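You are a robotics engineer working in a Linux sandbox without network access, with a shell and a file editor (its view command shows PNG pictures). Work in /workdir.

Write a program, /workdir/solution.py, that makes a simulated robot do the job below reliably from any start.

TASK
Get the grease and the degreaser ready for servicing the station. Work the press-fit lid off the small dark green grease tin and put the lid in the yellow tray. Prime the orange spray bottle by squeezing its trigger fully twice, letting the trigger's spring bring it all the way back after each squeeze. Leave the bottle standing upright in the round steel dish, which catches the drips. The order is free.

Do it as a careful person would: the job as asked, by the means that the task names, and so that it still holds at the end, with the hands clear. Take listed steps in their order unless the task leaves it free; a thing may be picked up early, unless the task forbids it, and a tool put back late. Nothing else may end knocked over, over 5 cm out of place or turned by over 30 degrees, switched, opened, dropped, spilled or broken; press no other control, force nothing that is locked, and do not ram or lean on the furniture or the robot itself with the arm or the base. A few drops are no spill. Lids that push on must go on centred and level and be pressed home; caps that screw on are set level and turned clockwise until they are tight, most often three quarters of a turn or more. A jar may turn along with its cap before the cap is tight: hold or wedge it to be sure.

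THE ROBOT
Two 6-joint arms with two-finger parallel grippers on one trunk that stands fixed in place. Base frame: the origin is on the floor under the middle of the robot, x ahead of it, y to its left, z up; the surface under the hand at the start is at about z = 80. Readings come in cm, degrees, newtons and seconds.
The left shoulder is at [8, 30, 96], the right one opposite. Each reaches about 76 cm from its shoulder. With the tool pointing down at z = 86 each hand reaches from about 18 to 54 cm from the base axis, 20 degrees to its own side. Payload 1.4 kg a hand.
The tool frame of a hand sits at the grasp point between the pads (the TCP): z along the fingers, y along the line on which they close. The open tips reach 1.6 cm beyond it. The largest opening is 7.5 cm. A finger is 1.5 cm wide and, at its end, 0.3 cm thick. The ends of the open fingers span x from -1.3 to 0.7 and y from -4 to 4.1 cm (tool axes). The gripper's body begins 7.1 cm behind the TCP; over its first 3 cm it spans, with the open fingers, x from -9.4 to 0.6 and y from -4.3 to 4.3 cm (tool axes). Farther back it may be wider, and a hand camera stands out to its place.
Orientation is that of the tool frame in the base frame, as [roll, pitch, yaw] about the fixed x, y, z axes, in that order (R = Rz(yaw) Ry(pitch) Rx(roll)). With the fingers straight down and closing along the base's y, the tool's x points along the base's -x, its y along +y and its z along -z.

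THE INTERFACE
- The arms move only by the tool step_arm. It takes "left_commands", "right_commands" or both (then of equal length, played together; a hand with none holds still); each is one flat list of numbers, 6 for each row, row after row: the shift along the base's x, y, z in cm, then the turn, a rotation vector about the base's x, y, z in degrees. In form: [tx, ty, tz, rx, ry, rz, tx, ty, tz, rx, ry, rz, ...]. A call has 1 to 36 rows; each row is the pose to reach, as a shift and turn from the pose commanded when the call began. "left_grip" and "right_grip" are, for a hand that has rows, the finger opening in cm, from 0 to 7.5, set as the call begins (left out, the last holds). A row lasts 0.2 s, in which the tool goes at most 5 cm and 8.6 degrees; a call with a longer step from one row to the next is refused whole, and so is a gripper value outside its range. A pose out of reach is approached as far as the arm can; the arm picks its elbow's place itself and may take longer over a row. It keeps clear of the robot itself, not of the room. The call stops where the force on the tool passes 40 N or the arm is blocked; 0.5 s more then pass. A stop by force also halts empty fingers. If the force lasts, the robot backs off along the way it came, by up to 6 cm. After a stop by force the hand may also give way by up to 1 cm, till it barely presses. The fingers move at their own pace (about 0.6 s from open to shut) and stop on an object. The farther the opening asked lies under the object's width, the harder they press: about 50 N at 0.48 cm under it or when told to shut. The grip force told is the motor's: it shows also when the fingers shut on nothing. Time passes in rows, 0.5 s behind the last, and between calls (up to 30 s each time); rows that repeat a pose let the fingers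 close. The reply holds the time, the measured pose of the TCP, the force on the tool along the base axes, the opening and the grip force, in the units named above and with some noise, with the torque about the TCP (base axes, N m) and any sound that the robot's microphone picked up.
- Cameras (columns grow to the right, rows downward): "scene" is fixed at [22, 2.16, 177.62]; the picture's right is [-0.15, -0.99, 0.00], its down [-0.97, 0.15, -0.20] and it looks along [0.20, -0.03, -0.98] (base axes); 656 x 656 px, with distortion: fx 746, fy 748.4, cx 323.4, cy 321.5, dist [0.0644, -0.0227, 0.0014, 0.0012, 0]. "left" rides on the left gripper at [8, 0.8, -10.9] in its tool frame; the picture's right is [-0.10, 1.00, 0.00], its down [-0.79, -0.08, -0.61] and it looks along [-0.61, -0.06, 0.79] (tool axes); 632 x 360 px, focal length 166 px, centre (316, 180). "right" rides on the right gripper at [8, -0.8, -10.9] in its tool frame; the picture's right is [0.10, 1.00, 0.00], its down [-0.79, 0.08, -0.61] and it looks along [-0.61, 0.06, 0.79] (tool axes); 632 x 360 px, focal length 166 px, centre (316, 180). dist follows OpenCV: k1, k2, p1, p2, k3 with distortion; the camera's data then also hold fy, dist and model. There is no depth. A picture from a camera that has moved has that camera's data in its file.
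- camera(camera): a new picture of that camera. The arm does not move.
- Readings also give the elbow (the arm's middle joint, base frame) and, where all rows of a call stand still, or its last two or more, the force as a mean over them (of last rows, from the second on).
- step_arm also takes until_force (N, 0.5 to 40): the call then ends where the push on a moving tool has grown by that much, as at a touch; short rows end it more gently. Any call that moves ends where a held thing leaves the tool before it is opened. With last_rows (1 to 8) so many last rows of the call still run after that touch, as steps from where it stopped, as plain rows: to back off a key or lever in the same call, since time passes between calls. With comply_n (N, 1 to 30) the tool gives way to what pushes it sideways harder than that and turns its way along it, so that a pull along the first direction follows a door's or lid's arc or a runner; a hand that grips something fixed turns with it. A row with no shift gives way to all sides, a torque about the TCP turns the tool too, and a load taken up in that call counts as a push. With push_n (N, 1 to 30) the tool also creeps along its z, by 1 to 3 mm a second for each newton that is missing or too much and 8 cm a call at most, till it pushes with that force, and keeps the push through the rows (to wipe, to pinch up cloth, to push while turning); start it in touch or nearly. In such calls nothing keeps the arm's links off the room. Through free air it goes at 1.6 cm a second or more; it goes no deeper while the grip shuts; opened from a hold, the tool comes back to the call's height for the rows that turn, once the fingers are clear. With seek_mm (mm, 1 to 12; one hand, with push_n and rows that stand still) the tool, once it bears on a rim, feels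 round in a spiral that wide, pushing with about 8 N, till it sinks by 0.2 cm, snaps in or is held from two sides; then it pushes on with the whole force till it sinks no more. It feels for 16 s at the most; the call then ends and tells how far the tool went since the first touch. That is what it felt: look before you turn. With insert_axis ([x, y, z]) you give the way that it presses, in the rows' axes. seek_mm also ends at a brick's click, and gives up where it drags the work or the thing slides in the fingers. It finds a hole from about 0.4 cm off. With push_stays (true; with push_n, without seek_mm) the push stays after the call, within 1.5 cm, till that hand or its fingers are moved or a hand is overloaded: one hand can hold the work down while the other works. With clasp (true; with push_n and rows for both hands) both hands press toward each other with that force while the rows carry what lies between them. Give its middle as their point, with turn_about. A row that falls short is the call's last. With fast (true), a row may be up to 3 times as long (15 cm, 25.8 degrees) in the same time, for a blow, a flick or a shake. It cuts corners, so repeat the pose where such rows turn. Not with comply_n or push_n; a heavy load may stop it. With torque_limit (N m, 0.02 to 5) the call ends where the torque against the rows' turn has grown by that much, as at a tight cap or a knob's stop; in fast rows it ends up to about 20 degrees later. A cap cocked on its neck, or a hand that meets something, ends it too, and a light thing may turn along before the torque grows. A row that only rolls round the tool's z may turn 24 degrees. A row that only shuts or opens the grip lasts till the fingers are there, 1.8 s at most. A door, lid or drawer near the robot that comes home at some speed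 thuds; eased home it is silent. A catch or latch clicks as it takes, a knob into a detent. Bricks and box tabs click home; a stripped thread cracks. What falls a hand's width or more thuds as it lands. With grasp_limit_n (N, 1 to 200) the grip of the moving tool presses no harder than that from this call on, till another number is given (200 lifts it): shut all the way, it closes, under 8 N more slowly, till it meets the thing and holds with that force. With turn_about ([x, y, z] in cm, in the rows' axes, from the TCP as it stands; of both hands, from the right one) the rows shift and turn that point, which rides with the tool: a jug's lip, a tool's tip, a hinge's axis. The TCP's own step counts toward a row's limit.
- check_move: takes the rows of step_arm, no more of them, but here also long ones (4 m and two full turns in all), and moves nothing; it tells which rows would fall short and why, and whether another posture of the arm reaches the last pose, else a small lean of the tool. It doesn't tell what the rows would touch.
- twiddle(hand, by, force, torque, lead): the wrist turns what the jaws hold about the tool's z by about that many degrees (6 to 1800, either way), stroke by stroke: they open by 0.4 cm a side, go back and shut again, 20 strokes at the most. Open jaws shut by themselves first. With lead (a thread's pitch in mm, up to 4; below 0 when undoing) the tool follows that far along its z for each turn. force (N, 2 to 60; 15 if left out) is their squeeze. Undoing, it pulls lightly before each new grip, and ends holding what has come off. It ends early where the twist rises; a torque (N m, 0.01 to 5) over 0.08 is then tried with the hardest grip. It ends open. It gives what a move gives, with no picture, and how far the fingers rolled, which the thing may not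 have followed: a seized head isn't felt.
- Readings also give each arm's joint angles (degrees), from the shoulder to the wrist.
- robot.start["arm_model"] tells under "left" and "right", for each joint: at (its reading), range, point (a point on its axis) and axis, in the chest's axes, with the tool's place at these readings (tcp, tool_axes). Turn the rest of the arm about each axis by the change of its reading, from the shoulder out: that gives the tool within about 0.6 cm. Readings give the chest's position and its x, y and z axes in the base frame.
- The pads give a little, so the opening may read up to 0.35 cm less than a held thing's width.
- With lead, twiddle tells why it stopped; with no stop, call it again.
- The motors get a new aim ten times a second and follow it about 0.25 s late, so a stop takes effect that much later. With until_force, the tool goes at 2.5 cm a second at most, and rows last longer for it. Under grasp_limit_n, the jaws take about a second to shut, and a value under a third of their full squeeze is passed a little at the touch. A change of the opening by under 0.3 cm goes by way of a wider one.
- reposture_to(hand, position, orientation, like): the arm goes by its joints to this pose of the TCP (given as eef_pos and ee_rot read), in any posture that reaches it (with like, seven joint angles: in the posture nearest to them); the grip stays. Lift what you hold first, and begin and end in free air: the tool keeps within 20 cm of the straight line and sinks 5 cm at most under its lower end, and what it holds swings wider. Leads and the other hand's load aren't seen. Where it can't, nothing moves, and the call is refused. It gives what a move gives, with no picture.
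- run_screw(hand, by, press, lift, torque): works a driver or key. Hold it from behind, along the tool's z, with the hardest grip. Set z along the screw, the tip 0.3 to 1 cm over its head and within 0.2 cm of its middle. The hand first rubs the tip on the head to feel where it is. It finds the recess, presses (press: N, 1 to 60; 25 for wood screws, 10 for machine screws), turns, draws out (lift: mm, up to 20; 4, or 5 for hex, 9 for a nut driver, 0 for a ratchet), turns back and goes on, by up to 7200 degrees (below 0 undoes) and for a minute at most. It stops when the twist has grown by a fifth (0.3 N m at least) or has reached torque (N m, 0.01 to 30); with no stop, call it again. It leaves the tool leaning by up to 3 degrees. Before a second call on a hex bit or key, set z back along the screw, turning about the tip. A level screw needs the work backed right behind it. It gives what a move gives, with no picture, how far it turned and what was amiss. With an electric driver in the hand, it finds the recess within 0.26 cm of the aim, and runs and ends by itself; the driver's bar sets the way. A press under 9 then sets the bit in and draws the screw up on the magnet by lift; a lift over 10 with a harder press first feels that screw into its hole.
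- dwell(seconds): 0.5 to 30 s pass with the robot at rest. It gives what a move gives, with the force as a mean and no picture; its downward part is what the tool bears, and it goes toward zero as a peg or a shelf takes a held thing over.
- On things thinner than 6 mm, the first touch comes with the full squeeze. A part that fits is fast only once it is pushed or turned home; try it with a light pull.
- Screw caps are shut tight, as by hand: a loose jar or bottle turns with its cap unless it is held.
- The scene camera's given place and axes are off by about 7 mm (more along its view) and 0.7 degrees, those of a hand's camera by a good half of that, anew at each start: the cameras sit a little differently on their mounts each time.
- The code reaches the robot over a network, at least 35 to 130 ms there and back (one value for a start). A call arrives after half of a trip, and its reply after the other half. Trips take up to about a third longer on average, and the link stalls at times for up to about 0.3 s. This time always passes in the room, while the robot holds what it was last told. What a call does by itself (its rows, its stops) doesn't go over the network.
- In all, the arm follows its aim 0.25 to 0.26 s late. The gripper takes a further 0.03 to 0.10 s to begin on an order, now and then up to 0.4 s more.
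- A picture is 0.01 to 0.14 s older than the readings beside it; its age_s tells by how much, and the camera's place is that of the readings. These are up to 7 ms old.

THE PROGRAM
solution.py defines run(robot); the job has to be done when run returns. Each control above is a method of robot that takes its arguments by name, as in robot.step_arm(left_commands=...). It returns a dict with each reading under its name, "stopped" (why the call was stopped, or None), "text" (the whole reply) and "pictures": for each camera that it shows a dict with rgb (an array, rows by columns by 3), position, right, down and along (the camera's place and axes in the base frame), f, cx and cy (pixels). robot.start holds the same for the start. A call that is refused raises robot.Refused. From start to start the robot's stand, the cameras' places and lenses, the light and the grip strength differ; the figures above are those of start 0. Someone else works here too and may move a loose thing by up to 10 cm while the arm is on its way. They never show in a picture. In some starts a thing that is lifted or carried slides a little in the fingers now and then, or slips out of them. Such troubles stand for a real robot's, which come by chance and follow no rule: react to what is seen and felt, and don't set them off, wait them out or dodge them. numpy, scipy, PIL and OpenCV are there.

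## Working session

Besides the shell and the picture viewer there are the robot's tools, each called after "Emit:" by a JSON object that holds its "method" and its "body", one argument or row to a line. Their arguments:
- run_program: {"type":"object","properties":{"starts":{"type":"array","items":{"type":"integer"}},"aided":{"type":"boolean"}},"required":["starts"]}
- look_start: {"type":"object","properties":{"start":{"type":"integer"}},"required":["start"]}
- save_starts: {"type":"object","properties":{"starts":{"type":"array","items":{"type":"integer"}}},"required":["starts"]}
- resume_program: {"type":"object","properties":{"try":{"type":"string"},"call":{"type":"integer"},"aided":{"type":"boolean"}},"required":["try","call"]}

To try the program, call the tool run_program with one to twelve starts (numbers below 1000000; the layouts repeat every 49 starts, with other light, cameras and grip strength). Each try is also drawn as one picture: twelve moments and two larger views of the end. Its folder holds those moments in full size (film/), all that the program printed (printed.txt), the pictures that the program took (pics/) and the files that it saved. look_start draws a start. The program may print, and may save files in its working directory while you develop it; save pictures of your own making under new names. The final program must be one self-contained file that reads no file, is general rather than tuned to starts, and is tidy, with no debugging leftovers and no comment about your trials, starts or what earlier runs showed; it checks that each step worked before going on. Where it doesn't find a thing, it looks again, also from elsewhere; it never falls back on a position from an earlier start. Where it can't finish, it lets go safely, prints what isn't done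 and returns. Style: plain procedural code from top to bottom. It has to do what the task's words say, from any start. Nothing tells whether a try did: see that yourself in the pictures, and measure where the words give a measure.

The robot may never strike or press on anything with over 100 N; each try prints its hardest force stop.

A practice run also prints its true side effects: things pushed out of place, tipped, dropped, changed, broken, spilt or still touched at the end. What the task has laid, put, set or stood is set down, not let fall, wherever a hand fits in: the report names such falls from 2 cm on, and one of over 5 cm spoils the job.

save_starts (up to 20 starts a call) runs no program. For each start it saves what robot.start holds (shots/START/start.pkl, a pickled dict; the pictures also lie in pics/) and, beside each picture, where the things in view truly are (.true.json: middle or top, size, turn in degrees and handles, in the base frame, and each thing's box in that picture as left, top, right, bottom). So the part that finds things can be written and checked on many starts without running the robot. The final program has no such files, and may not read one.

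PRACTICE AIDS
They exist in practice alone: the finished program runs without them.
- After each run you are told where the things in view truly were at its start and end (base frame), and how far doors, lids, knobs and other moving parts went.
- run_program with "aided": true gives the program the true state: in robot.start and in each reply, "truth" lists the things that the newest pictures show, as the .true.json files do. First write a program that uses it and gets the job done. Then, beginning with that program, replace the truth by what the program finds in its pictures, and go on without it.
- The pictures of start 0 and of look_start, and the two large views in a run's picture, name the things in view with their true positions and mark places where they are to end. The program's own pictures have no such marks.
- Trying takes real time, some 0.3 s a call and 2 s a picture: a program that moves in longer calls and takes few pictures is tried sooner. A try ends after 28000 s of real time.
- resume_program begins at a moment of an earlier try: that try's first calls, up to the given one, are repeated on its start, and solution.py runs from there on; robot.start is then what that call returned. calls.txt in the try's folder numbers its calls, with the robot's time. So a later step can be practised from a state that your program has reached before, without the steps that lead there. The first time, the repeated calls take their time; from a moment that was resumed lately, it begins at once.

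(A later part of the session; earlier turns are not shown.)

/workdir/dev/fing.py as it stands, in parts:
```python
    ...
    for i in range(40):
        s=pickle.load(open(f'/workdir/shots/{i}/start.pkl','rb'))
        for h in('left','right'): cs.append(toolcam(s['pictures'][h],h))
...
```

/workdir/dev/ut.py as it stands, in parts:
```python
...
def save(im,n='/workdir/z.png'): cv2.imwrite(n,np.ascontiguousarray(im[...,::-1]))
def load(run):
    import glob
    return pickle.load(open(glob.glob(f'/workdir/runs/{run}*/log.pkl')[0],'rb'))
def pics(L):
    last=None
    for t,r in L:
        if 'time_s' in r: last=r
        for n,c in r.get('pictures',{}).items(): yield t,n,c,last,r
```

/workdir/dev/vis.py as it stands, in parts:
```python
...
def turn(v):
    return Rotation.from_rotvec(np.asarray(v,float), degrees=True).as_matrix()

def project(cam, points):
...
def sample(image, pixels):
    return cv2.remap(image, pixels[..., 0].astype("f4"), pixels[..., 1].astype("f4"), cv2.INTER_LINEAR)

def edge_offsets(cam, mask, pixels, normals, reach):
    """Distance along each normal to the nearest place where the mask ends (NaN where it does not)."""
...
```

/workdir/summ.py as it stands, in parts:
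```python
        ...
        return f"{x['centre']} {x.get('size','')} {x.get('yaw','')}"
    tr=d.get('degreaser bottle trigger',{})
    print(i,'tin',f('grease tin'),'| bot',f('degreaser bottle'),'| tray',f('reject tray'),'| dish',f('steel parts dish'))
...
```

View /workdir/z.png

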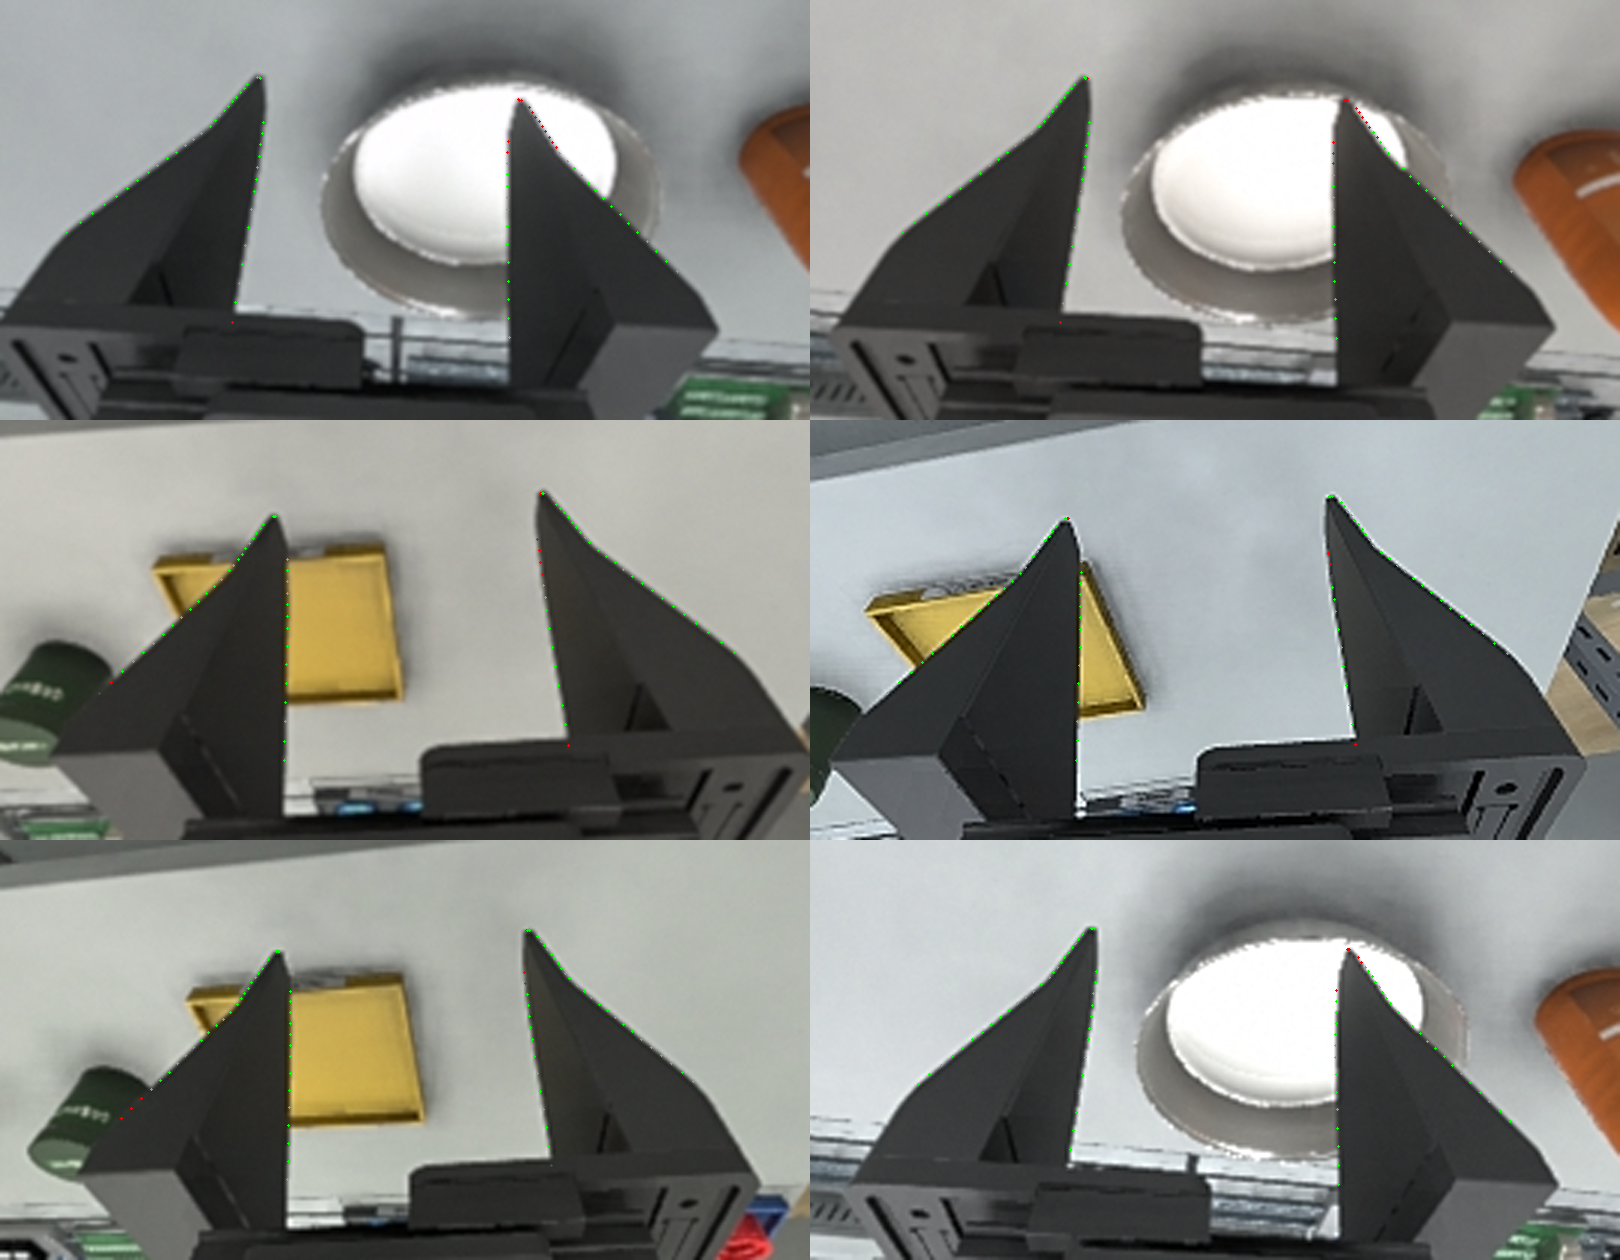

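```bash
cd /workdir/dev && cat >> vis.py <<'E'


def ring(z, radius, other=None, squareness=2.0):
    angle = np.linspace(0, 2 * np.pi, 32, endpoint=False)
    c, s = np.cos(angle), np.sin(angle)
    size = (np.abs(c) ** squareness + np.abs(s) ** squareness) ** (-1 / squareness)
    return np.c_[radius * c * size, (other or radius) * s * size, np.full(32, z)]

def solid(*rings):
    return np.vstack([ring(*r) for r in rings])

def slab(profile, half_width):
    return np.array([[x, y, z] for x, z in profile for y in (-half_width, half_width)], float)

def hull_of(cam, points):
    return cv2.convexHull(project(cam, points).astype("f4"))[:, 0]

def depth_inside(hull, pixels):
    """How far each pixel lies inside a convex outline (below zero outside)."""
    edge = np.roll(hull, -1, 0) - hull
    inward = np.c_[-edge[:, 1], edge[:, 0]] / (np.linalg.norm(edge, axis=1, keepdims=True) + 1e-9)
    return ((pixels[:, None] - hull) * inward).sum(2).min(1)

def outline(cam, parts, place, rot, covers=()):
    """Model points on the visible outline of a union of convex parts, their pixels and outward normals."""
    hulls = [hull_of(cam, part @ rot.T + place) for part in parts]
    covers = [hull_of(cam, cover) for cover in covers]
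    height, width = cam["rgb"].shape[:2]
    found = []
    for k, part in enumerate(parts):
        pixels = project(cam, part @ rot.T + place)
        order = cv2.convexHull(pixels.astype("f4"), returnPoints=False)[:, 0]
        after = np.roll(order, -1)
        edge = pixels[after] - pixels[order]
        length = np.linalg.norm(edge, axis=1) + 1e-9
        run = np.r_[0, np.cumsum(length)]
        marks = np.linspace(0, run[-1], int(np.clip(run[-1] / 2, 8, 200)), endpoint=False)
        side = np.searchsorted(run, marks, "right") - 1
        share = ((marks - run[side]) / length[side])[:, None]
        points = part[order[side]] * (1 - share) + part[after[side]] * share
        normals = np.c_[edge[side, 1], -edge[side, 0]] / length[side, None]
        pixels = project(cam, points @ rot.T + place)
        seen = (pixels > 3).all(1) & (pixels < [width - 4, height - 4]).all(1)
        for hull in hulls[:k] + hulls[k + 1:]:
            seen &= depth_inside(hull, pixels + 0.7 * normals) < 0
        for hull in covers:
            seen &= depth_inside(hull, pixels) < -2
        found.append(np.c_[points, pixels, normals, np.full(len(points), k)][seen])
    found = np.vstack(found)
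    return found[:, :3], found[:, 3:5], found[:, 5:7], found[:, 7].astype(int)

def fit_outline(cam, mask, parts, place, rot, spread, covers=(), own=(), reaches=(12, 8, 5, 3, 2)):
    """Move a model till its outline lies on the mask's edge; gives place, turn and the share that fits."""
    change, spread = np.zeros(6), np.asarray(spread, float)
    for reach in reaches:
        at, turned = place + change[:3], turn(change[3:]) @ rot
        points, pixels, normals, _ = outline(cam, parts, at, turned, list(covers) + [o @ turned.T + at for o in own])
        if len(points) < 12:
            return place, rot, 0.0
        offsets = edge_offsets(cam, mask, pixels, normals, reach)
        hit = np.isfinite(offsets)
        if hit.sum() < 10:
            return place, rot, 0.0
        points, normals, edge = points[hit], normals[hit], (pixels + normals * offsets[:, None])[hit]
        def misfit(c):
            gaps = ((project(cam, points @ (turn(c[3:]) @ rot).T + place + c[:3]) - edge) * normals).sum(1)
            soft = reach / 4
            return np.r_[soft * np.sign(gaps) * np.sqrt(np.log1p((gaps / soft) ** 2)), 1.5 * c / spread]
        result = least_squares(misfit, change, x_scale=np.minimum(spread, [1, 1, 1, 5, 5, 5]), max_nfev=15)
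        change = result.x
    good = (np.abs(result.fun[:-6]) < 0.7).sum() / len(hit)
    return place + change[:3], turn(change[3:]) @ rot, good

def colour_mask(cam, name):
    rgb = cv2.GaussianBlur(cam["rgb"], (0, 0), 0.7).astype("f4")
    grey = rgb[::4, ::4].reshape(-1, 3)
    grey = grey[(grey.min(1) > 0.7 * grey.max(1)) & (grey.max(1) < 245) & (grey.max(1) > 40)]
    rgb /= np.median(grey / grey.mean(1, keepdims=True), axis=0).astype("f4")
    hue, sat, val = cv2.split(cv2.cvtColor(rgb / 255, cv2.COLOR_RGB2HSV))
    if name == "orange":
        return (hue > 12) & (hue < 41) & (sat > 0.45) & (val > 0.2)
    if name == "yellow":
        return (hue > 41) & (hue < 65) & (sat > 0.4) & (val > 0.2)
    return (hue > 80) & (hue < 165) & (sat * val > 0.022) & (sat > 0.12)
E
cat > models.py <<'E'
from vis import *
def bottle(s):
    a,b,zs,a1,b1,z1,rn,zn,rc,zc0,zc1,kx,kz,kt,ux,tx,tz,n1,nz0,nz1,sq=s
    return [solid((0.1,a-.35,b-.35,sq),(0.6,a,b,sq),(zs,a,b,sq),(z1,a1,b1,sq),(zn,rn)),
      solid((zn-.2,rn),(zc0+.2,rn)), solid((zc0,rc),(zc1,rc)),
      slab([(ux-kt,20.3),(ux,20.3),(kx,kz),(kx-kt,kz)],.55),
      slab([(kx,kz),(kx-kt,kz),(tx-kt+.1,tz),(tx,tz)],.55),
      slab([(4.7,nz0),(n1,nz0),(n1,nz1),(4.7,nz1)],.75),
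      solid((zc1-.2,.95),(20,.95))]
S0=np.array([4.15,2.6,7.8,3.6,2.3,9.6,1.28,14.1,1.55,16.65,18.65,4.45,17.5,.62,4.0,4.05,15.5,6.0,20.6,22.1,2.4])
HEAD=[slab([(-1.5,19.8),(1.3,19.8),(4.7,20.5),(4.7,22.5),(-1.5,22.5)],1.2),slab([(-1.5,19.8),(-1.5,22.5),(-2.8,22),(-3.9,19.2),(-3.2,18.9)],1.2)]
E
cat > t_bot.py <<'E'
from ut import load,pose,save,pickle,pics
from models import *
import json,time
np.set_printoptions(precision=2,suppress=True,linewidth=200)
views=[]
for i in range(40):
    s=pickle.load(open(f'/workdir/shots/{i}/start.pkl','rb'))
    t=[x for x in json.load(open(f'/workdir/shots/{i}/pics/000_scene.true.json'))['things'] if x['name']=='degreaser bottle'][0]
    P=np.array([t['centre'][0],t['centre'][1]-1,80.])
    views.append([s['pictures']['scene'],P,turn([0,0,90]),[2,2,.02,.3,.3,1],P.copy()])
Ps=list(pics(load('003')))
for i in(3,4,6): views.append([Ps[i][2],np.array([45.2,-4.7,78.7]),turn([0,0,90]),[3,3,3,5,5,4],None])
for i in (0,2,6,8,12,13):
  for h in ('right',):
    s=pickle.load(open(f'/workdir/shots/{i}/start.pkl','rb'))
    views.append([s['pictures'][h],views[i][1].copy(),turn([0,0,90]),[3,3,3,5,5,2],None])
masks=[colour_mask(v[0],'orange') for v in views]
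S=S0.copy()
for it in range(3):
    data=[]
    for v,m in zip(views,masks):
        t0=time.time(); P,R,g=fit_outline(v[0],m,bottle(S),v[1],v[2],v[3],own=HEAD,reaches=(16,12,8,5,3,2)); dt=time.time()-t0
        pts,px,n,k=outline(v[0],bottle(S),P,R,[o@R.T+P for o in HEAD]); o=edge_offsets(v[0],m,px,n,2); ok=np.isfinite(o)
        data.append((v[0],P,R,(px+n*o[:,None])[ok],k[ok],g,px,ok))
    print('good',np.array([d[5] for d in data]),dt)
    E=np.array([d[1]-v[4] for d,v in zip(data,views) if v[4] is not None]); print(E.mean(0),E.std(0),np.abs(E).max(0))
    def rv(d,B,c):
        R=turn(c[3:])@d[2]; out=[]
        for k,part in enumerate(B):
            q=d[3][d[4]==k]
            out.append(depth_inside(hull_of(d[0],part@R.T+d[1]+c[:3]),q).astype(float) if len(q) else [])
        return np.concatenate(out)
    for inner in range(2):
        H=np.diag(1/np.r_[[.5]*20,.5]**2); g=H@(S-S0)
        for d,v in zip(data,views):
            if d[5]<.4: continue
            r=rv(d,bottle(S),np.zeros(6)); w=1/(1+(r/.5)**2)*(1 if v[4] is not None else 4)
            Js=np.array([(rv(d,bottle(S+.02*e),np.zeros(6))-r)/.02 for e in np.eye(len(S))]).T
            Jp=np.array([(rv(d,bottle(S),.02*e)-r)/.02 for e in np.eye(6)]).T
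            A=Jp.T@(w[:,None]*Jp)+np.diag((1.5/np.array(v[3]))**2); B=Js.T@(w[:,None]*Jp)
            H+=Js.T@(w[:,None]*Js)-B@np.linalg.solve(A,B.T); g+=Js.T@(w*r)-B@np.linalg.solve(A,Jp.T@(w*r))
        S=S-np.linalg.solve(H,g); break
    print(np.round(S,2).tolist())
for d in data[40:43]: print(d[1],Rotation.from_matrix(d[2]@turn([0,0,-90])).as_rotvec(degrees=True))
ims=[]
for j in (0,4,32,40,41,42,43,45):
    d=data[j]; c=d[6].mean(0); z=2.2 if j>=40 else 2.4
    M=np.array([[z,0,225-z*c[0]],[0,z,225-z*c[1]]]); im=cv2.warpAffine(d[0]['rgb'],M,(450,450),flags=cv2.INTER_CUBIC)
    for p,o in zip(d[6],d[7]): cv2.circle(im,tuple(np.round(M@np.r_[p,1]).astype(int)),1,(0,0,255) if o else (255,0,255),-1)
    ims.append(im)
save(np.vstack([np.hstack(ims[:4]),np.hstack(ims[4:])]))
E
time python3 t_bot.py
```

```text
good [0.48 0.52 0.67 0.36 0.73 0.49 0.45 0.54 0.44 0.69 0.26 0.36 0.44 0.64 0.62 0.57 0.57 0.47 0.52 0.48 0.47 0.45 0.51 0.41 0.41 0.4  0.56 0.52 0.66 0.39 0.46 0.   0.74 0.58 0.43 0.53 0.49 0.73 0.41
 0.42 0.77 0.78 0.78 0.74 0.82 0.73 0.81 0.75 0.72] 0.2619354724884033
[ 0.56 -0.06 -0.  ] [0.8  0.89 0.  ] [2.87 2.27 0.  ]
[4.11, 2.6, 7.82, 3.72, 2.3, 9.2, 1.29, 14.09, 1.57, 16.55, 18.43, 4.54, 17.51, 0.66, 3.91, 4.17, 15.51, 5.99, 20.67, 22.12, 2.49]
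good [0.51 0.47 0.69 0.41 0.79 0.56 0.48 0.76 0.45 0.66 0.28 0.38 0.45 0.64 0.64 0.55 0.57 0.46 0.5  0.53 0.48 0.45 0.46 0.44 0.43 0.44 0.56 0.52 0.7  0.4  0.39 0.09 0.8  0.61 0.56 0.56 0.51 0.73 0.41
 0.44 0.87 0.82 0.85 0.77 0.87 0.77 0.86 0.78 0.79] 0.19289493560791016
[ 0.5  -0.02 -0.  ] [0.83 0.85 0.  ] [2.88 2.24 0.  ]
[4.08, 2.58, 7.85, 3.83, 2.3, 8.89, 1.3, 14.08, 1.58, 16.48, 18.33, 4.6, 17.52, 0.68, 3.89, 4.24, 15.52, 5.96, 20.75, 22.16, 2.57]
good [0.5  0.41 0.7  0.42 0.83 0.58 0.46 0.76 0.45 0.68 0.27 0.39 0.43 0.65 0.69 0.51 0.52 0.48 0.47 0.51 0.45 0.44 0.49 0.44 0.45 0.43 0.59 0.52 0.72 0.49 0.44 0.09 0.82 0.72 0.55 0.58 0.52 0.77 0.4
 0.42 0.88 0.84 0.89 0.79 0.87 0.79 0.88 0.8  0.79] 0.1755053997039795
[ 0.49 -0.02 -0.  ] [0.82 0.85 0.  ] [2.88 2.21 0.  ]
[4.05, 2.57, 7.88, 3.86, 2.29, 8.78, 1.31, 14.06, 1.59, 16.45, 18.29, 4.63, 17.53, 0.7, 3.89, 4.29, 15.53, 5.93, 20.8, 22.17, 2.63]
[45.82 -6.28 79.01] [-5.34 -0.09  0.58]
[45.71 -6.41 79.01] [-5.18  0.68  0.9 ]
[45.03 -6.65 79.08] [-4.57  0.61  0.86]
real	0m54.812s
user	0m52.687s
sys	0m1.264s
```

View /workdir/z.png

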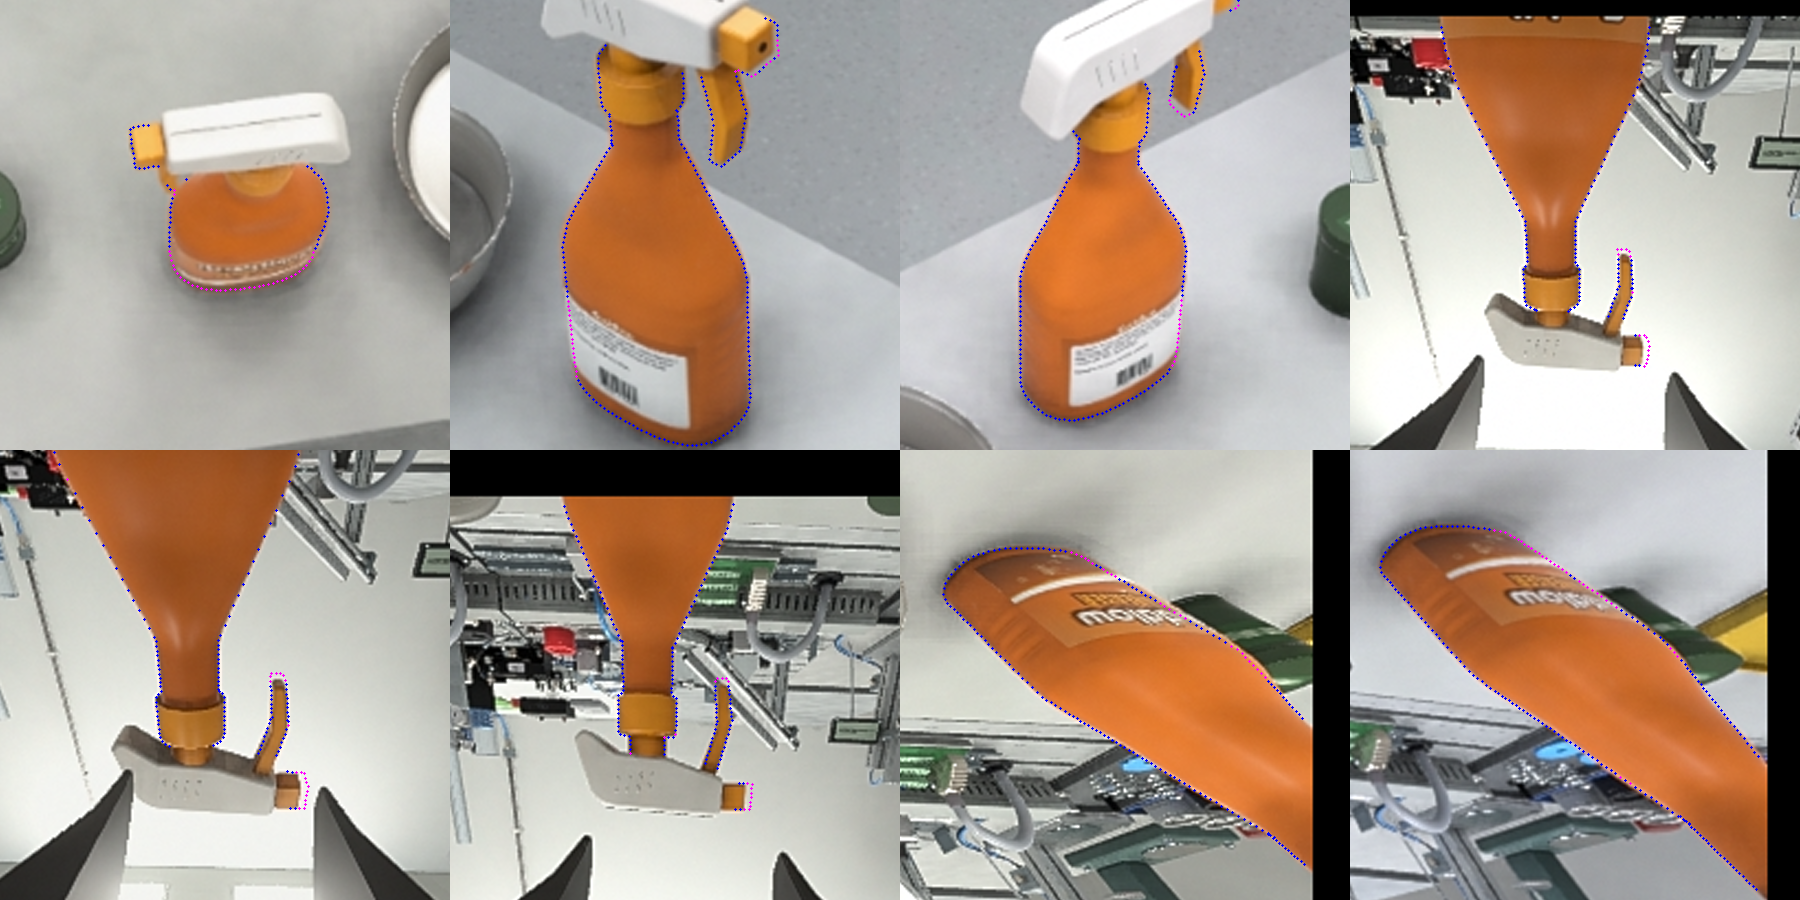

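```bash
cd /workdir/dev && sed -i 's/^S0=.*/S0=np.array([4.15,2.6,7.8,3.8,2.3,9.0,1.3,14.2,1.58,16.65,18.6,4.55,17.5,.65,3.85,4.15,15.75,5.75,20.6,22.1,2.5])/; s/(4.7,/(4.4,/g' models.py && sed -i "s/t\['centre'\]\[1\]-1,/t['centre'][1]-.8,/; s/o=edge_offsets(v\[0\],m,px,n,2)/o=edge_offsets(v[0],m,px,n,3)/; s/^masks=.*/masks=[cv2.morphologyEx(colour_mask(v[0],'orange').astype('u1'),cv2.MORPH_CLOSE,np.ones((5,5) if 'dist' in v[0] else (1,1),'u1'))>0 for v in views]/; s/np.r_\[\[.5\]\*20,.5\]/np.r_[.01,.01,[.5]*15,.01,.2,.2,.5]/; s/range(3):/range(4):/" t_bot.py && time python3 t_bot.py
```

```text
good [0.35 0.41 0.7  0.54 0.77 0.56 0.43 0.75 0.6  0.67 0.24 0.39 0.66 0.69 0.61 0.53 0.5  0.47 0.53 0.47 0.55 0.47 0.47 0.4  0.59 0.57 0.62 0.51 0.66 0.3  0.46 0.   0.81 0.67 0.52 0.6  0.52 0.78 0.38
 0.37 0.84 0.82 0.84 0.79 0.85 0.77 0.85 0.81 0.78] 0.31263089179992676
[ 0.36 -0.16 -0.  ] [0.86 0.84 0.  ] [2.89 2.07 0.  ]
[4.12, 2.6, 7.79, 3.88, 2.33, 8.74, 1.31, 14.07, 1.59, 16.49, 18.28, 4.64, 17.45, 0.69, 3.89, 4.27, 15.63, 5.75, 20.73, 22.14, 2.53]
good [0.51 0.4  0.74 0.58 0.89 0.6  0.38 0.81 0.64 0.68 0.26 0.38 0.77 0.72 0.71 0.54 0.51 0.48 0.52 0.6  0.63 0.45 0.53 0.57 0.66 0.58 0.65 0.47 0.7  0.55 0.59 0.13 0.89 0.8  0.64 0.61 0.56 0.83 0.39
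 0.42 0.96 0.92 0.95 0.79 0.86 0.78 0.86 0.79 0.78] 0.3002173900604248
[ 0.28 -0.13 -0.  ] [0.86 0.87 0.  ] [2.88 2.04 0.  ]
[4.11, 2.6, 7.79, 3.89, 2.35, 8.67, 1.32, 14.0, 1.6, 16.41, 18.23, 4.67, 17.43, 0.7, 3.92, 4.32, 15.57, 5.75, 20.77, 22.16, 2.54]
good [0.55 0.35 0.76 0.6  0.9  0.63 0.46 0.84 0.64 0.66 0.47 0.39 0.78 0.76 0.72 0.52 0.54 0.49 0.52 0.61 0.67 0.44 0.55 0.58 0.71 0.58 0.7  0.46 0.72 0.57 0.59 0.13 0.89 0.81 0.65 0.61 0.56 0.86 0.43
 0.48 0.96 0.92 0.96 0.77 0.86 0.76 0.86 0.79 0.79] 0.285137414932251
[ 0.25 -0.14 -0.  ] [0.87 0.86 0.  ] [2.88 2.04 0.  ]
[4.11, 2.6, 7.78, 3.89, 2.35, 8.65, 1.32, 13.96, 1.61, 16.37, 18.2, 4.68, 17.44, 0.71, 3.92, 4.35, 15.55, 5.75, 20.78, 22.17, 2.54]
good [0.55 0.38 0.75 0.6  0.9  0.62 0.42 0.84 0.63 0.67 0.48 0.4  0.78 0.75 0.71 0.52 0.54 0.48 0.53 0.61 0.67 0.44 0.57 0.58 0.73 0.58 0.69 0.44 0.72 0.56 0.57 0.12 0.89 0.8  0.66 0.61 0.56 0.86 0.43
 0.56 0.96 0.91 0.96 0.79 0.85 0.76 0.88 0.79 0.79] 0.26564931869506836
[ 0.28 -0.14 -0.  ] [0.86 0.86 0.  ] [2.88 2.03 0.  ]
[4.11, 2.6, 7.78, 3.89, 2.36, 8.64, 1.32, 13.95, 1.61, 16.34, 18.2, 4.68, 17.45, 0.71, 3.92, 4.37, 15.53, 5.75, 20.78, 22.17, 2.53]
[45.96 -6.26 79.22] [-5.27  0.61  1.2 ]
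[45.89 -6.39 79.21] [-5.05  1.03  1.04]
[44.93 -6.65 79.16] [-4.47  2.28  0.6 ]
real	1m21.579s
user	1m18.156s
sys	0m1.011s
```

View /workdir/z.png

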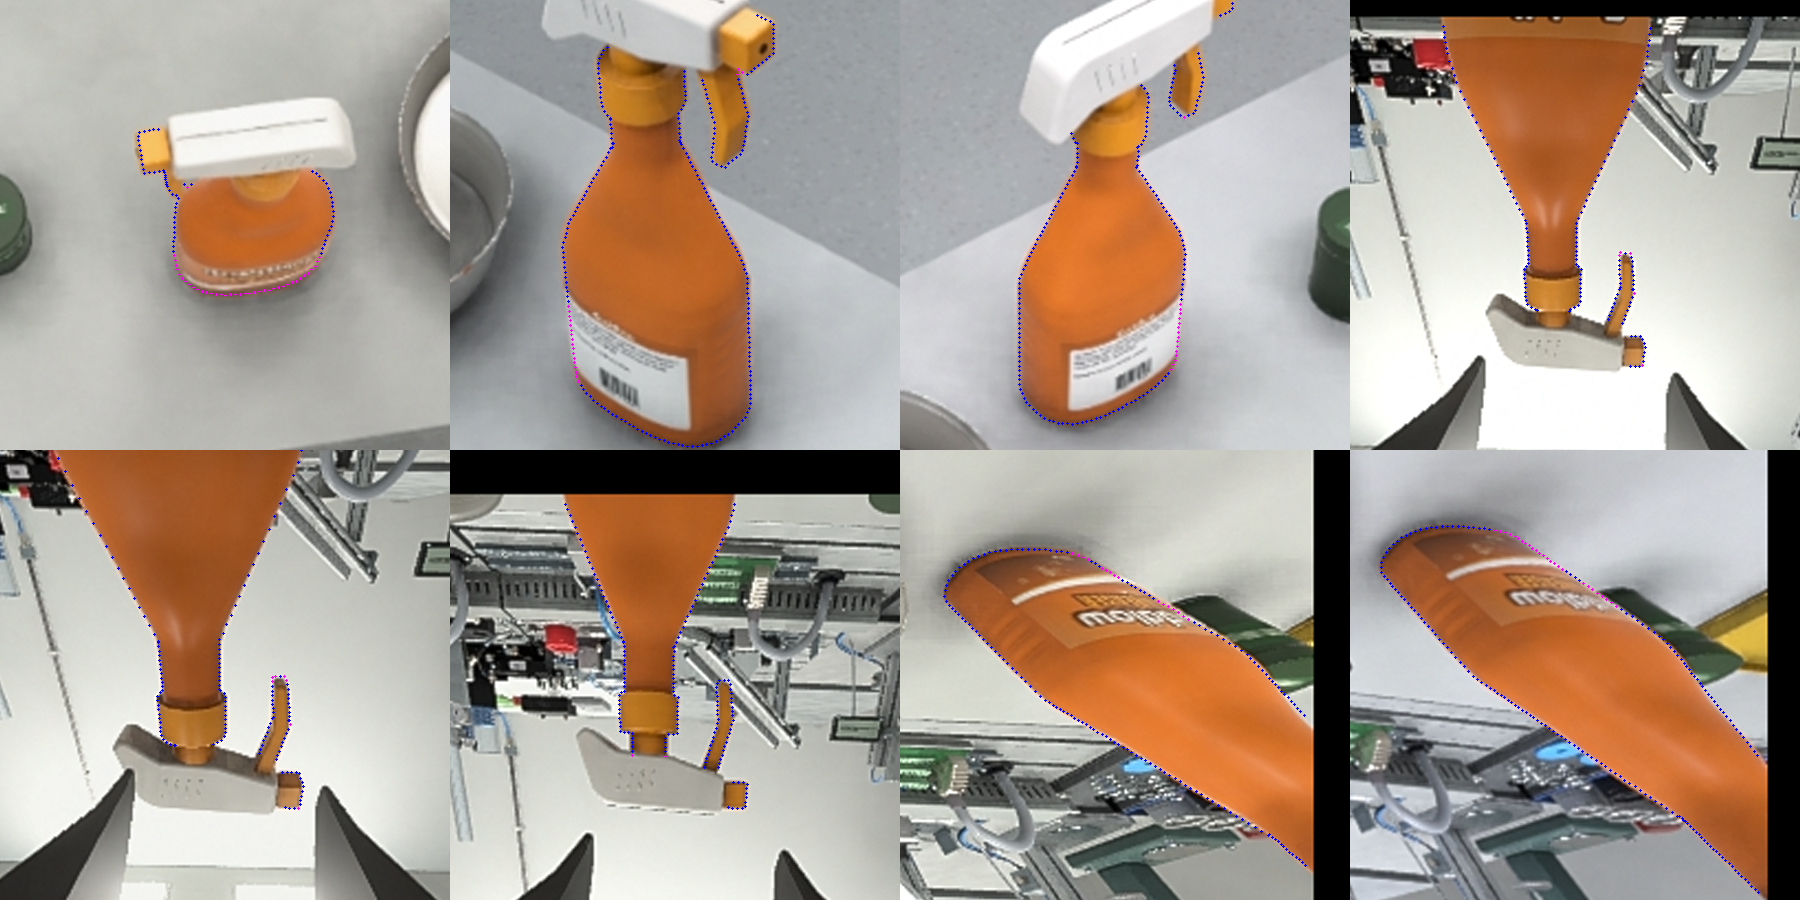

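```bash
cd /workdir/dev && cat > scene.py <<'E'
from vis import *
BENCH=80.0
BOTTLE = [solid((0.1, 3.8, 2.25, 2.55), (0.6, 4.11, 2.6, 2.55), (7.8, 4.11, 2.6, 2.55), (8.65, 3.88, 2.35, 2.55), (14.0, 1.31)),
          solid((13.8, 1.31), (16.6, 1.31)), solid((16.4, 1.6), (18.25, 1.6)), solid((18.0, 0.95), (20.0, 0.95)),
          slab([(4.4, 20.77), (5.75, 20.77), (5.75, 22.16), (4.4, 22.16)], 0.75),
          slab([(3.2, 20.3), (3.9, 20.3), (4.65, 17.45), (3.95, 17.45)], 0.55),
          slab([(4.65, 17.45), (3.95, 17.45), (3.73, 15.55), (4.33, 15.55)], 0.55)]
HEAD = [slab([(-1.5, 19.8), (1.3, 19.8), (4.4, 20.5), (4.4, 22.5), (-1.5, 22.5)], 1.2),
        slab([(-1.5, 19.8), (-1.5, 22.5), (-2.8, 22), (-3.9, 19.2), (-3.2, 18.9)], 1.2)]
TIN=[solid((0,2.25),(5,2.25)),solid((4.3,2.35),(5.2,2.35))]
TRAY=[slab([(-5.6,0),(5.6,0),(5.6,1.2),(-5.6,1.2)],5.6)]

def grid(half, step):
    axes = [np.arange(-int(h / step), int(h / step) + 1) * step for h in half]
    return np.stack(np.meshgrid(*axes, indexing="ij"), -1).reshape(-1, len(half))

def search(cam, mask, parts, place, rot, half, step, own=()):
    """Try a grid of shifts; gives the place where the model's outline best parts mask from background."""
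    points, _, normals, part = outline(cam, parts, place, rot, [o @ rot.T + place for o in own])
    if len(points) < 12:
        return 0.0, place
    pick = np.linspace(0, len(points) - 1, 90).astype(int)
    points = points[pick] @ rot.T + place
    across = 0.5 * normals[pick] @ np.array([cam["right"], cam["down"]])
    scale = cam["f"] / max((points.mean(0) - cam["position"]) @ cam["along"], 5)
    soft = cv2.GaussianBlur(mask.astype("f4"), (0, 0), 0.4 * step * scale)
    shifts = grid(half, step)[:, None]
    score = (sample(soft, project(cam, points - across + shifts)) - sample(soft, project(cam, points + across + shifts))).mean(1)
    return score.max(), place + shifts[score.argmax(), 0]

def on_level(cam, pixel, z):
    point = np.array([45.0, 0.0, z])
    for _ in range(8):
        at = project(cam, point + np.array([[0, 0, 0], [1, 0, 0], [0, 1, 0]]))
        point[:2] += np.clip(np.linalg.solve((at[1:] - at[0]).T, pixel - at[0]), -25, 25)
    return point

def find_coloured(cam, colour, parts, yaws, own=()):
    mask = cv2.morphologyEx(colour_mask(cam, colour).astype("u1"), cv2.MORPH_CLOSE, np.ones((5, 5), "u1"))
    count, _, stats, middles = cv2.connectedComponentsWithStats(mask)
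    best = (0.0, None, 0.0)
    for k in range(1, count):
        place = on_level(cam, middles[k], BENCH + parts[0][:, 2].mean())
        place[2] = BENCH
        area = stats[k, 4] / cv2.contourArea(hull_of(cam, parts[0] + place))
        if not (0.3 < area < 2.5 and 25 < place[0] < 75 and abs(place[1]) < 48):
            continue
        _, place, yaw = max((search(cam, mask, parts, place, turn([0, 0, yaw]), (3, 3, 0), 0.6, own) + (yaw,) for yaw in yaws), key=lambda s: s[0])
        near = [yaw] if len(yaws) == 1 else yaw + np.arange(-10, 10.1, 2)
        found = max((search(cam, mask, parts, place, turn([0, 0, yaw]), (0.8, 0.8, 0), 0.2, own) + (yaw,) for yaw in near), key=lambda s: s[0])
        best = max(best, found, key=lambda s: s[0])
    return best

def top_view(cam, z):
    """The picture redrawn on a level at 4 px a cm; rows run along x from 20 and columns along y from -56."""
    x, y = np.meshgrid(20 + np.arange(256) / 4, -56 + np.arange(448) / 4, indexing="ij")
    return sample(cv2.GaussianBlur(cam["rgb"], (0, 0), 0.6), project(cam, np.stack([x, y, np.full_like(x, z)], -1))).astype("f4")

def find_dish(cam):
    grey = np.log(top_view(cam, BENCH + 4.2).mean(2) + 20)
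    gx, gy = cv2.Sobel(grey, cv2.CV_32F, 0, 1) / 8, cv2.Sobel(grey, cv2.CV_32F, 1, 0) / 8
    score = np.zeros_like(grey)
    for angle in np.linspace(0, 2 * np.pi, 72, endpoint=False):
        c, s = np.cos(angle), np.sin(angle)
        edge = np.clip((np.abs(gx * c + gy * s) - 2 * np.abs(gy * c - gx * s)) / 0.04, 0, 1).astype("f4")
        score += np.max([cv2.warpAffine(edge, np.array([[1, 0, -4 * r * s], [0, 1, -4 * r * c]]), grey.shape[::-1]) for r in (7.1, 7.35, 7.6)], 0) / 72
    score = cv2.GaussianBlur(score, (0, 0), 0.8)
    row, column = np.unravel_index(score.argmax(), score.shape)
    rest=score.copy(); cv2.circle(rest,(int(column),int(row)),12,0,-1)
    return score.max(), np.array([20 + row / 4, -56 + column / 4, BENCH]), rest.max()
if __name__=='__main__':
    import pickle,json,time
    np.set_printoptions(precision=1,suppress=True,linewidth=200)
    for i in range(40):
        c=pickle.load(open(f'/workdir/shots/{i}/start.pkl','rb'))['pictures']['scene']
        T={x['name']:np.array(x.get('centre',[0,0,0])) for x in json.load(open(f'/workdir/shots/{i}/pics/000_scene.true.json'))['things']}
        t0=time.time()
        b=find_coloured(c,'orange',BOTTLE,range(0,360,15),HEAD); t=find_coloured(c,'green',TIN,[0]); y=find_coloured(c,'yellow',TRAY,range(-45,45,15)); d=find_dish(c)
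        f=lambda r,n,o=0:'%.2f %s %.2f'%(r[0],(r[1]-T[n]+[0,o,0])[:2] if r[1] is not None else None,r[2])
        print(i,'bot',f(b,'degreaser bottle',.8),'tin',f(t,'grease tin'),'tray',f(y,'reject tray'),'dish',f(d,'steel parts dish'),'%.1fs'%(time.time()-t0))
E
python3 scene.py
```

```text
0 bot 0.77 [ 0.2 -1.8] 99.00 tin 0.99 [-0.3 -1.5] 0.00 tray 0.70 [-0.5 -2.6] 0.00 dish 0.88 [-0.5 -1.5] 0.69 1.1s
1 bot 0.88 [ 1.1 -0.2] 94.00 tin 0.99 [0.7 0.1] 0.00 tray 0.99 [0.6 0.4] 0.00 dish 0.83 [0.2 0. ] 0.68 1.1s
2 bot 0.87 [-0.7 -0.1] 94.00 tin 0.90 [-0.9 -0.1] 0.00 tray 0.96 [-0.7  0.1] -2.00 dish 0.66 [-1.5  0.2] 0.61 1.3s
3 bot 0.85 [-0.7  0.9] 88.00 tin 0.51 [-0.7  1.1] 0.00 tray 0.89 [-1.1  0.3] 2.00 dish 0.92 [-1.   1.2] 0.77 1.1s
4 bot 0.92 [ 0.3 -1.1] 96.00 tin 0.90 [ 0.2 -1.1] 0.00 tray 1.00 [ 0.3 -0.6] 0.00 dish 0.85 [ 0.2 -1.5] 0.82 1.1s
5 bot 0.77 [ 0.4 -1.5] 97.00 tin 0.95 [ 0.2 -1.6] 0.00 tray 0.80 [ 0.2 -1.4] -2.00 dish 0.88 [-0.2 -2.2] 0.81 1.0s
6 bot 0.80 [ 0.4 -1.4] 100.00 tin 0.94 [-0.1 -1.2] 0.00 tray 0.69 [-0.1 -1.3] -2.00 dish 0.85 [-2.2  0. ] 0.69 1.2s
7 bot 0.93 [-0.2 -0.5] 92.00 tin 0.57 [-0.6 -0.7] 0.00 tray 0.97 [-0.2 -0.8] 0.00 dish 0.72 [-0.5 -0.8] 0.66 1.0s
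8 bot 0.86 [ 1.6 -0.6] 94.00 tin 0.85 [ 1.2 -0.2] 0.00 tray 0.99 [1.3 0.4] 0.00 dish 0.75 [ 1.  -0.5] 0.71 1.1s
9 bot 0.92 [-0.3 -0.3] 90.00 tin 0.97 [-0.3 -0.1] 0.00 tray 0.99 [-0.2  0.4] 0.00 dish 0.83 [-1.   0.2] 0.69 1.4s
10 bot 0.68 [0.9 0.4] 103.00 tin 0.87 [-0.3  0.2] 0.00 tray 0.80 [-0.3 -0.1] 0.00 dish 0.92 [-1.8  0. ] 0.65 1.0s
11 bot 0.76 [1.1 0.5] 101.00 tin 0.86 [0.4 0.3] 0.00 tray 0.98 [0.6 0.1] 0.00 dish 0.83 [0.  0.2] 0.69 1.3s
12 bot 0.89 [-0.8  1.4] 98.00 tin 0.57 [-1.   1.6] 0.00 tray 0.89 [-1.5  1.7] 0.00 dish 0.88 [-1.2  1.8] 0.77 1.1s
13 bot 0.91 [1.2 0.8] 95.00 tin 0.67 [1.  0.8] 0.00 tray 0.99 [0.9 1. ] 0.00 dish 0.71 [0.8 0.8] 0.67 1.3s
14 bot 0.89 [0.3 0.1] 97.00 tin 0.87 [-0.2  0. ] 0.00 tray 0.97 [-0.3  0. ] 0.00 dish 0.73 [-1.  -0.5] 0.64 1.3s
15 bot 0.67 [ 0.8 -1.5] 103.00 tin 0.92 [-0.3 -1.3] 0.00 tray 0.88 [-0.5 -1.5] 0.00 dish 0.92 [-0.5 -1.5] 0.75 1.1s
16 bot 0.90 [-0.2 -0.5] 90.00 tin 0.97 [-0.6 -0.1] 0.00 tray 0.49 [-0.6  0. ] -2.00 dish 0.88 [-0.8  0. ] 0.72 1.3s
17 bot 0.77 [ 0.4 -0.1] 103.00 tin 0.91 [-0.8 -0.1] 0.00 tray 0.99 [-0.8 -0.2] 0.00 dish 0.87 [-1.2 -0.2] 0.67 1.4s
18 bot 0.68 [ 2.6 -0.4] 99.00 tin 0.91 [ 1.6 -0.3] 0.00 tray 0.96 [ 1.5 -0.8] 0.00 dish 0.79 [ 1.2 -0.8] 0.69 1.2s
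19 bot 0.80 [0.1 0.2] 100.00 tin 0.80 [-0.6  0.6] 0.00 tray 1.00 [-0.7  0.7] -2.00 dish 0.80 [-0.5 -0.2] 0.68 1.2s
20 bot 0.87 [ 0.2 -0.2] 96.00 tin 0.84 [-0.5  0. ] 0.00 tray 0.99 [-0.5  0.2] 0.00 dish 0.77 [-1.  -0.2] 0.64 1.4s
21 bot 0.77 [0.8 1.6] 97.00 tin 0.89 [0.  1.9] 0.00 tray 1.00 [-0.1  2. ] 0.00 dish 0.94 [-0.2  1.2] 0.78 1.0s
22 bot 0.90 [ 0.9 -0.2] 92.00 tin 0.99 [0.6 0. ] 0.00 tray 0.43 [0.6 0.2] -2.00 dish 0.85 [0.5 0.2] 0.73 1.3s
23 bot 0.80 [ 1.1 -0.5] 94.00 tin 0.93 [ 1.  -0.5] 0.00 tray 0.89 [ 0.9 -0.8] 2.00 dish 0.83 [ 0.5 -1. ] 0.76 1.1s
24 bot 0.86 [-0.9 -0.1] 88.00 tin 0.66 [-1.2 -0.1] 0.00 tray 0.98 [-1.1 -0.1] 0.00 dish 0.78 [-1.2  0. ] 0.75 1.1s
25 bot 0.77 [ 1.9 -1.1] 101.00 tin 0.93 [ 1.4 -0.8] 0.00 tray 1.00 [ 1.3 -0.8] -2.00 dish 0.81 [ 1.2 -1.2] 0.72 1.3s
26 bot 0.85 [1.8 1.4] 98.00 tin 0.64 [1.5 1.4] 0.00 tray 0.98 [1.2 1.4] 0.00 dish 0.69 [1.8 1.2] 0.55 1.3s
27 bot 0.64 [ 0.8 -0.9] 266.00 tin 0.96 [ 0.1 -0.6] 0.00 tray 0.98 [-0.1 -0.8] 0.00 dish 0.95 [-0.2 -1.2] 0.81 1.4s
28 bot 0.85 [0.8 0.2] 90.00 tin 0.94 [0.5 0.6] 0.00 tray 0.76 [0.3 0.6] -2.00 dish 0.96 [ 0.5 -0.2] 0.86 1.3s
29 bot 0.78 [ 1.8 -0.3] 101.00 tin 0.92 [ 0.9 -0.1] 0.00 tray 0.86 [ 0.9 -0.4] 2.00 dish 0.88 [ 0.8 -0.5] 0.80 1.4s
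30 bot 0.81 [ 0.6 -0.8] 95.00 tin 0.91 [-0.1 -0.7] 0.00 tray 0.99 [-0.1 -0.4] 0.00 dish 0.70 [-2.2  0. ] 0.53 1.3s
31 bot 0.79 [3.3 1.3] 103.00 tin 0.88 [2.7 1.6] 0.00 tray 0.89 [2.9 1.8] 0.00 dish 0.93 [2.2 1.5] 0.80 1.2s
32 bot 0.91 [-0.1  1. ] 90.00 tin 0.96 [-0.3  1.4] 0.00 tray 1.00 [-0.3  1.3] 0.00 dish 0.91 [0. 1.] 0.77 1.5s
33 bot 0.93 [ 0.5 -0.5] 100.00 tin 0.88 [ 0.  -0.4] 0.00 tray 0.76 [ 0.4 -0.5] 2.00 dish 0.92 [ 0.  -0.2] 0.82 1.4s
34 bot 0.89 [ 1.  -1.2] 97.00 tin 0.97 [ 0.  -0.9] 0.00 tray 0.86 [-0.3 -0.8] 0.00 dish 0.93 [ 0.8 -1. ] 0.80 1.4s
35 bot 0.85 [ 1.9 -1.2] 92.00 tin 0.98 [ 1.6 -0.7] 0.00 tray 0.45 [ 1.4 -0.4] -2.00 dish 0.89 [ 1.5 -1. ] 0.72 1.4s
36 bot 0.78 [ 0.7 -0.2] 95.00 tin 0.99 [0.  0.3] 0.00 tray 0.82 [0.  0.6] 0.00 dish 0.90 [ 0.  -0.2] 0.80 1.3s
37 bot 0.92 [ 1.4 -0.7] 90.00 tin 0.46 [ 2.  -0.2] 0.00 tray 1.00 [ 1.7 -0.3] 2.00 dish 0.93 [ 1.2 -1. ] 0.73 1.2s
38 bot 0.78 [0.1 0. ] 97.00 tin 0.92 [-0.3  0.2] 0.00 tray 0.79 [-0.2 -0.1] 2.00 dish 0.92 [-1.  -0.2] 0.74 1.0s
39 bot 0.89 [-0.1 -1. ] 92.00 tin 0.99 [-0.5 -0.6] 0.00 tray 0.81 [-0.6 -0.5] 0.00 dish 0.90 [-0.8 -0.5] 0.74 1.3s
```

```bash
cd /workdir/dev && python3 - <<'E'
from scene import *
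from ut import save
import pickle,json
rows=[]
for i in (27,15,37,3,6):
    c=pickle.load(open(f'/workdir/shots/{i}/start.pkl','rb'))['pictures']['scene']
    T={x['name']:x for x in json.load(open(f'/workdir/shots/{i}/pics/000_scene.true.json'))['things']}
    b=T['degreaser bottle']['box']; x,y=(b[0]+b[2])//2,(b[1]+b[3])//2
    im=c['rgb'].copy(); m=np.dstack([colour_mask(c,n) for n in('orange','green','yellow')]).astype('u1')*255
    f=lambda a: cv2.resize(a[y-55:y+60,x-150:x+170],None,fx=2.6,fy=2.6,interpolation=cv2.INTER_NEAREST)
    rows.append(np.hstack([f(im),f(m)]))
    b=T['grease tin lid']['box']; print(im[b[1]+8,(b[0]+b[2])//2],im[b[3]+3,(b[0]+b[2])//2],im[b[3]+40,(b[0]+b[2])//2])
save(np.vstack(rows))
E
```

```text
[ 84 101  88] [63 73 66] [183 193 192]
[82 92 81] [62 67 61] [187 186 189]
[104 114 105] [86 99 84] [182 187 188]
[109 117 107] [48 60 47] [193 193 192]
[ 89 101  89] [69 74 68] [187 188 186]
```

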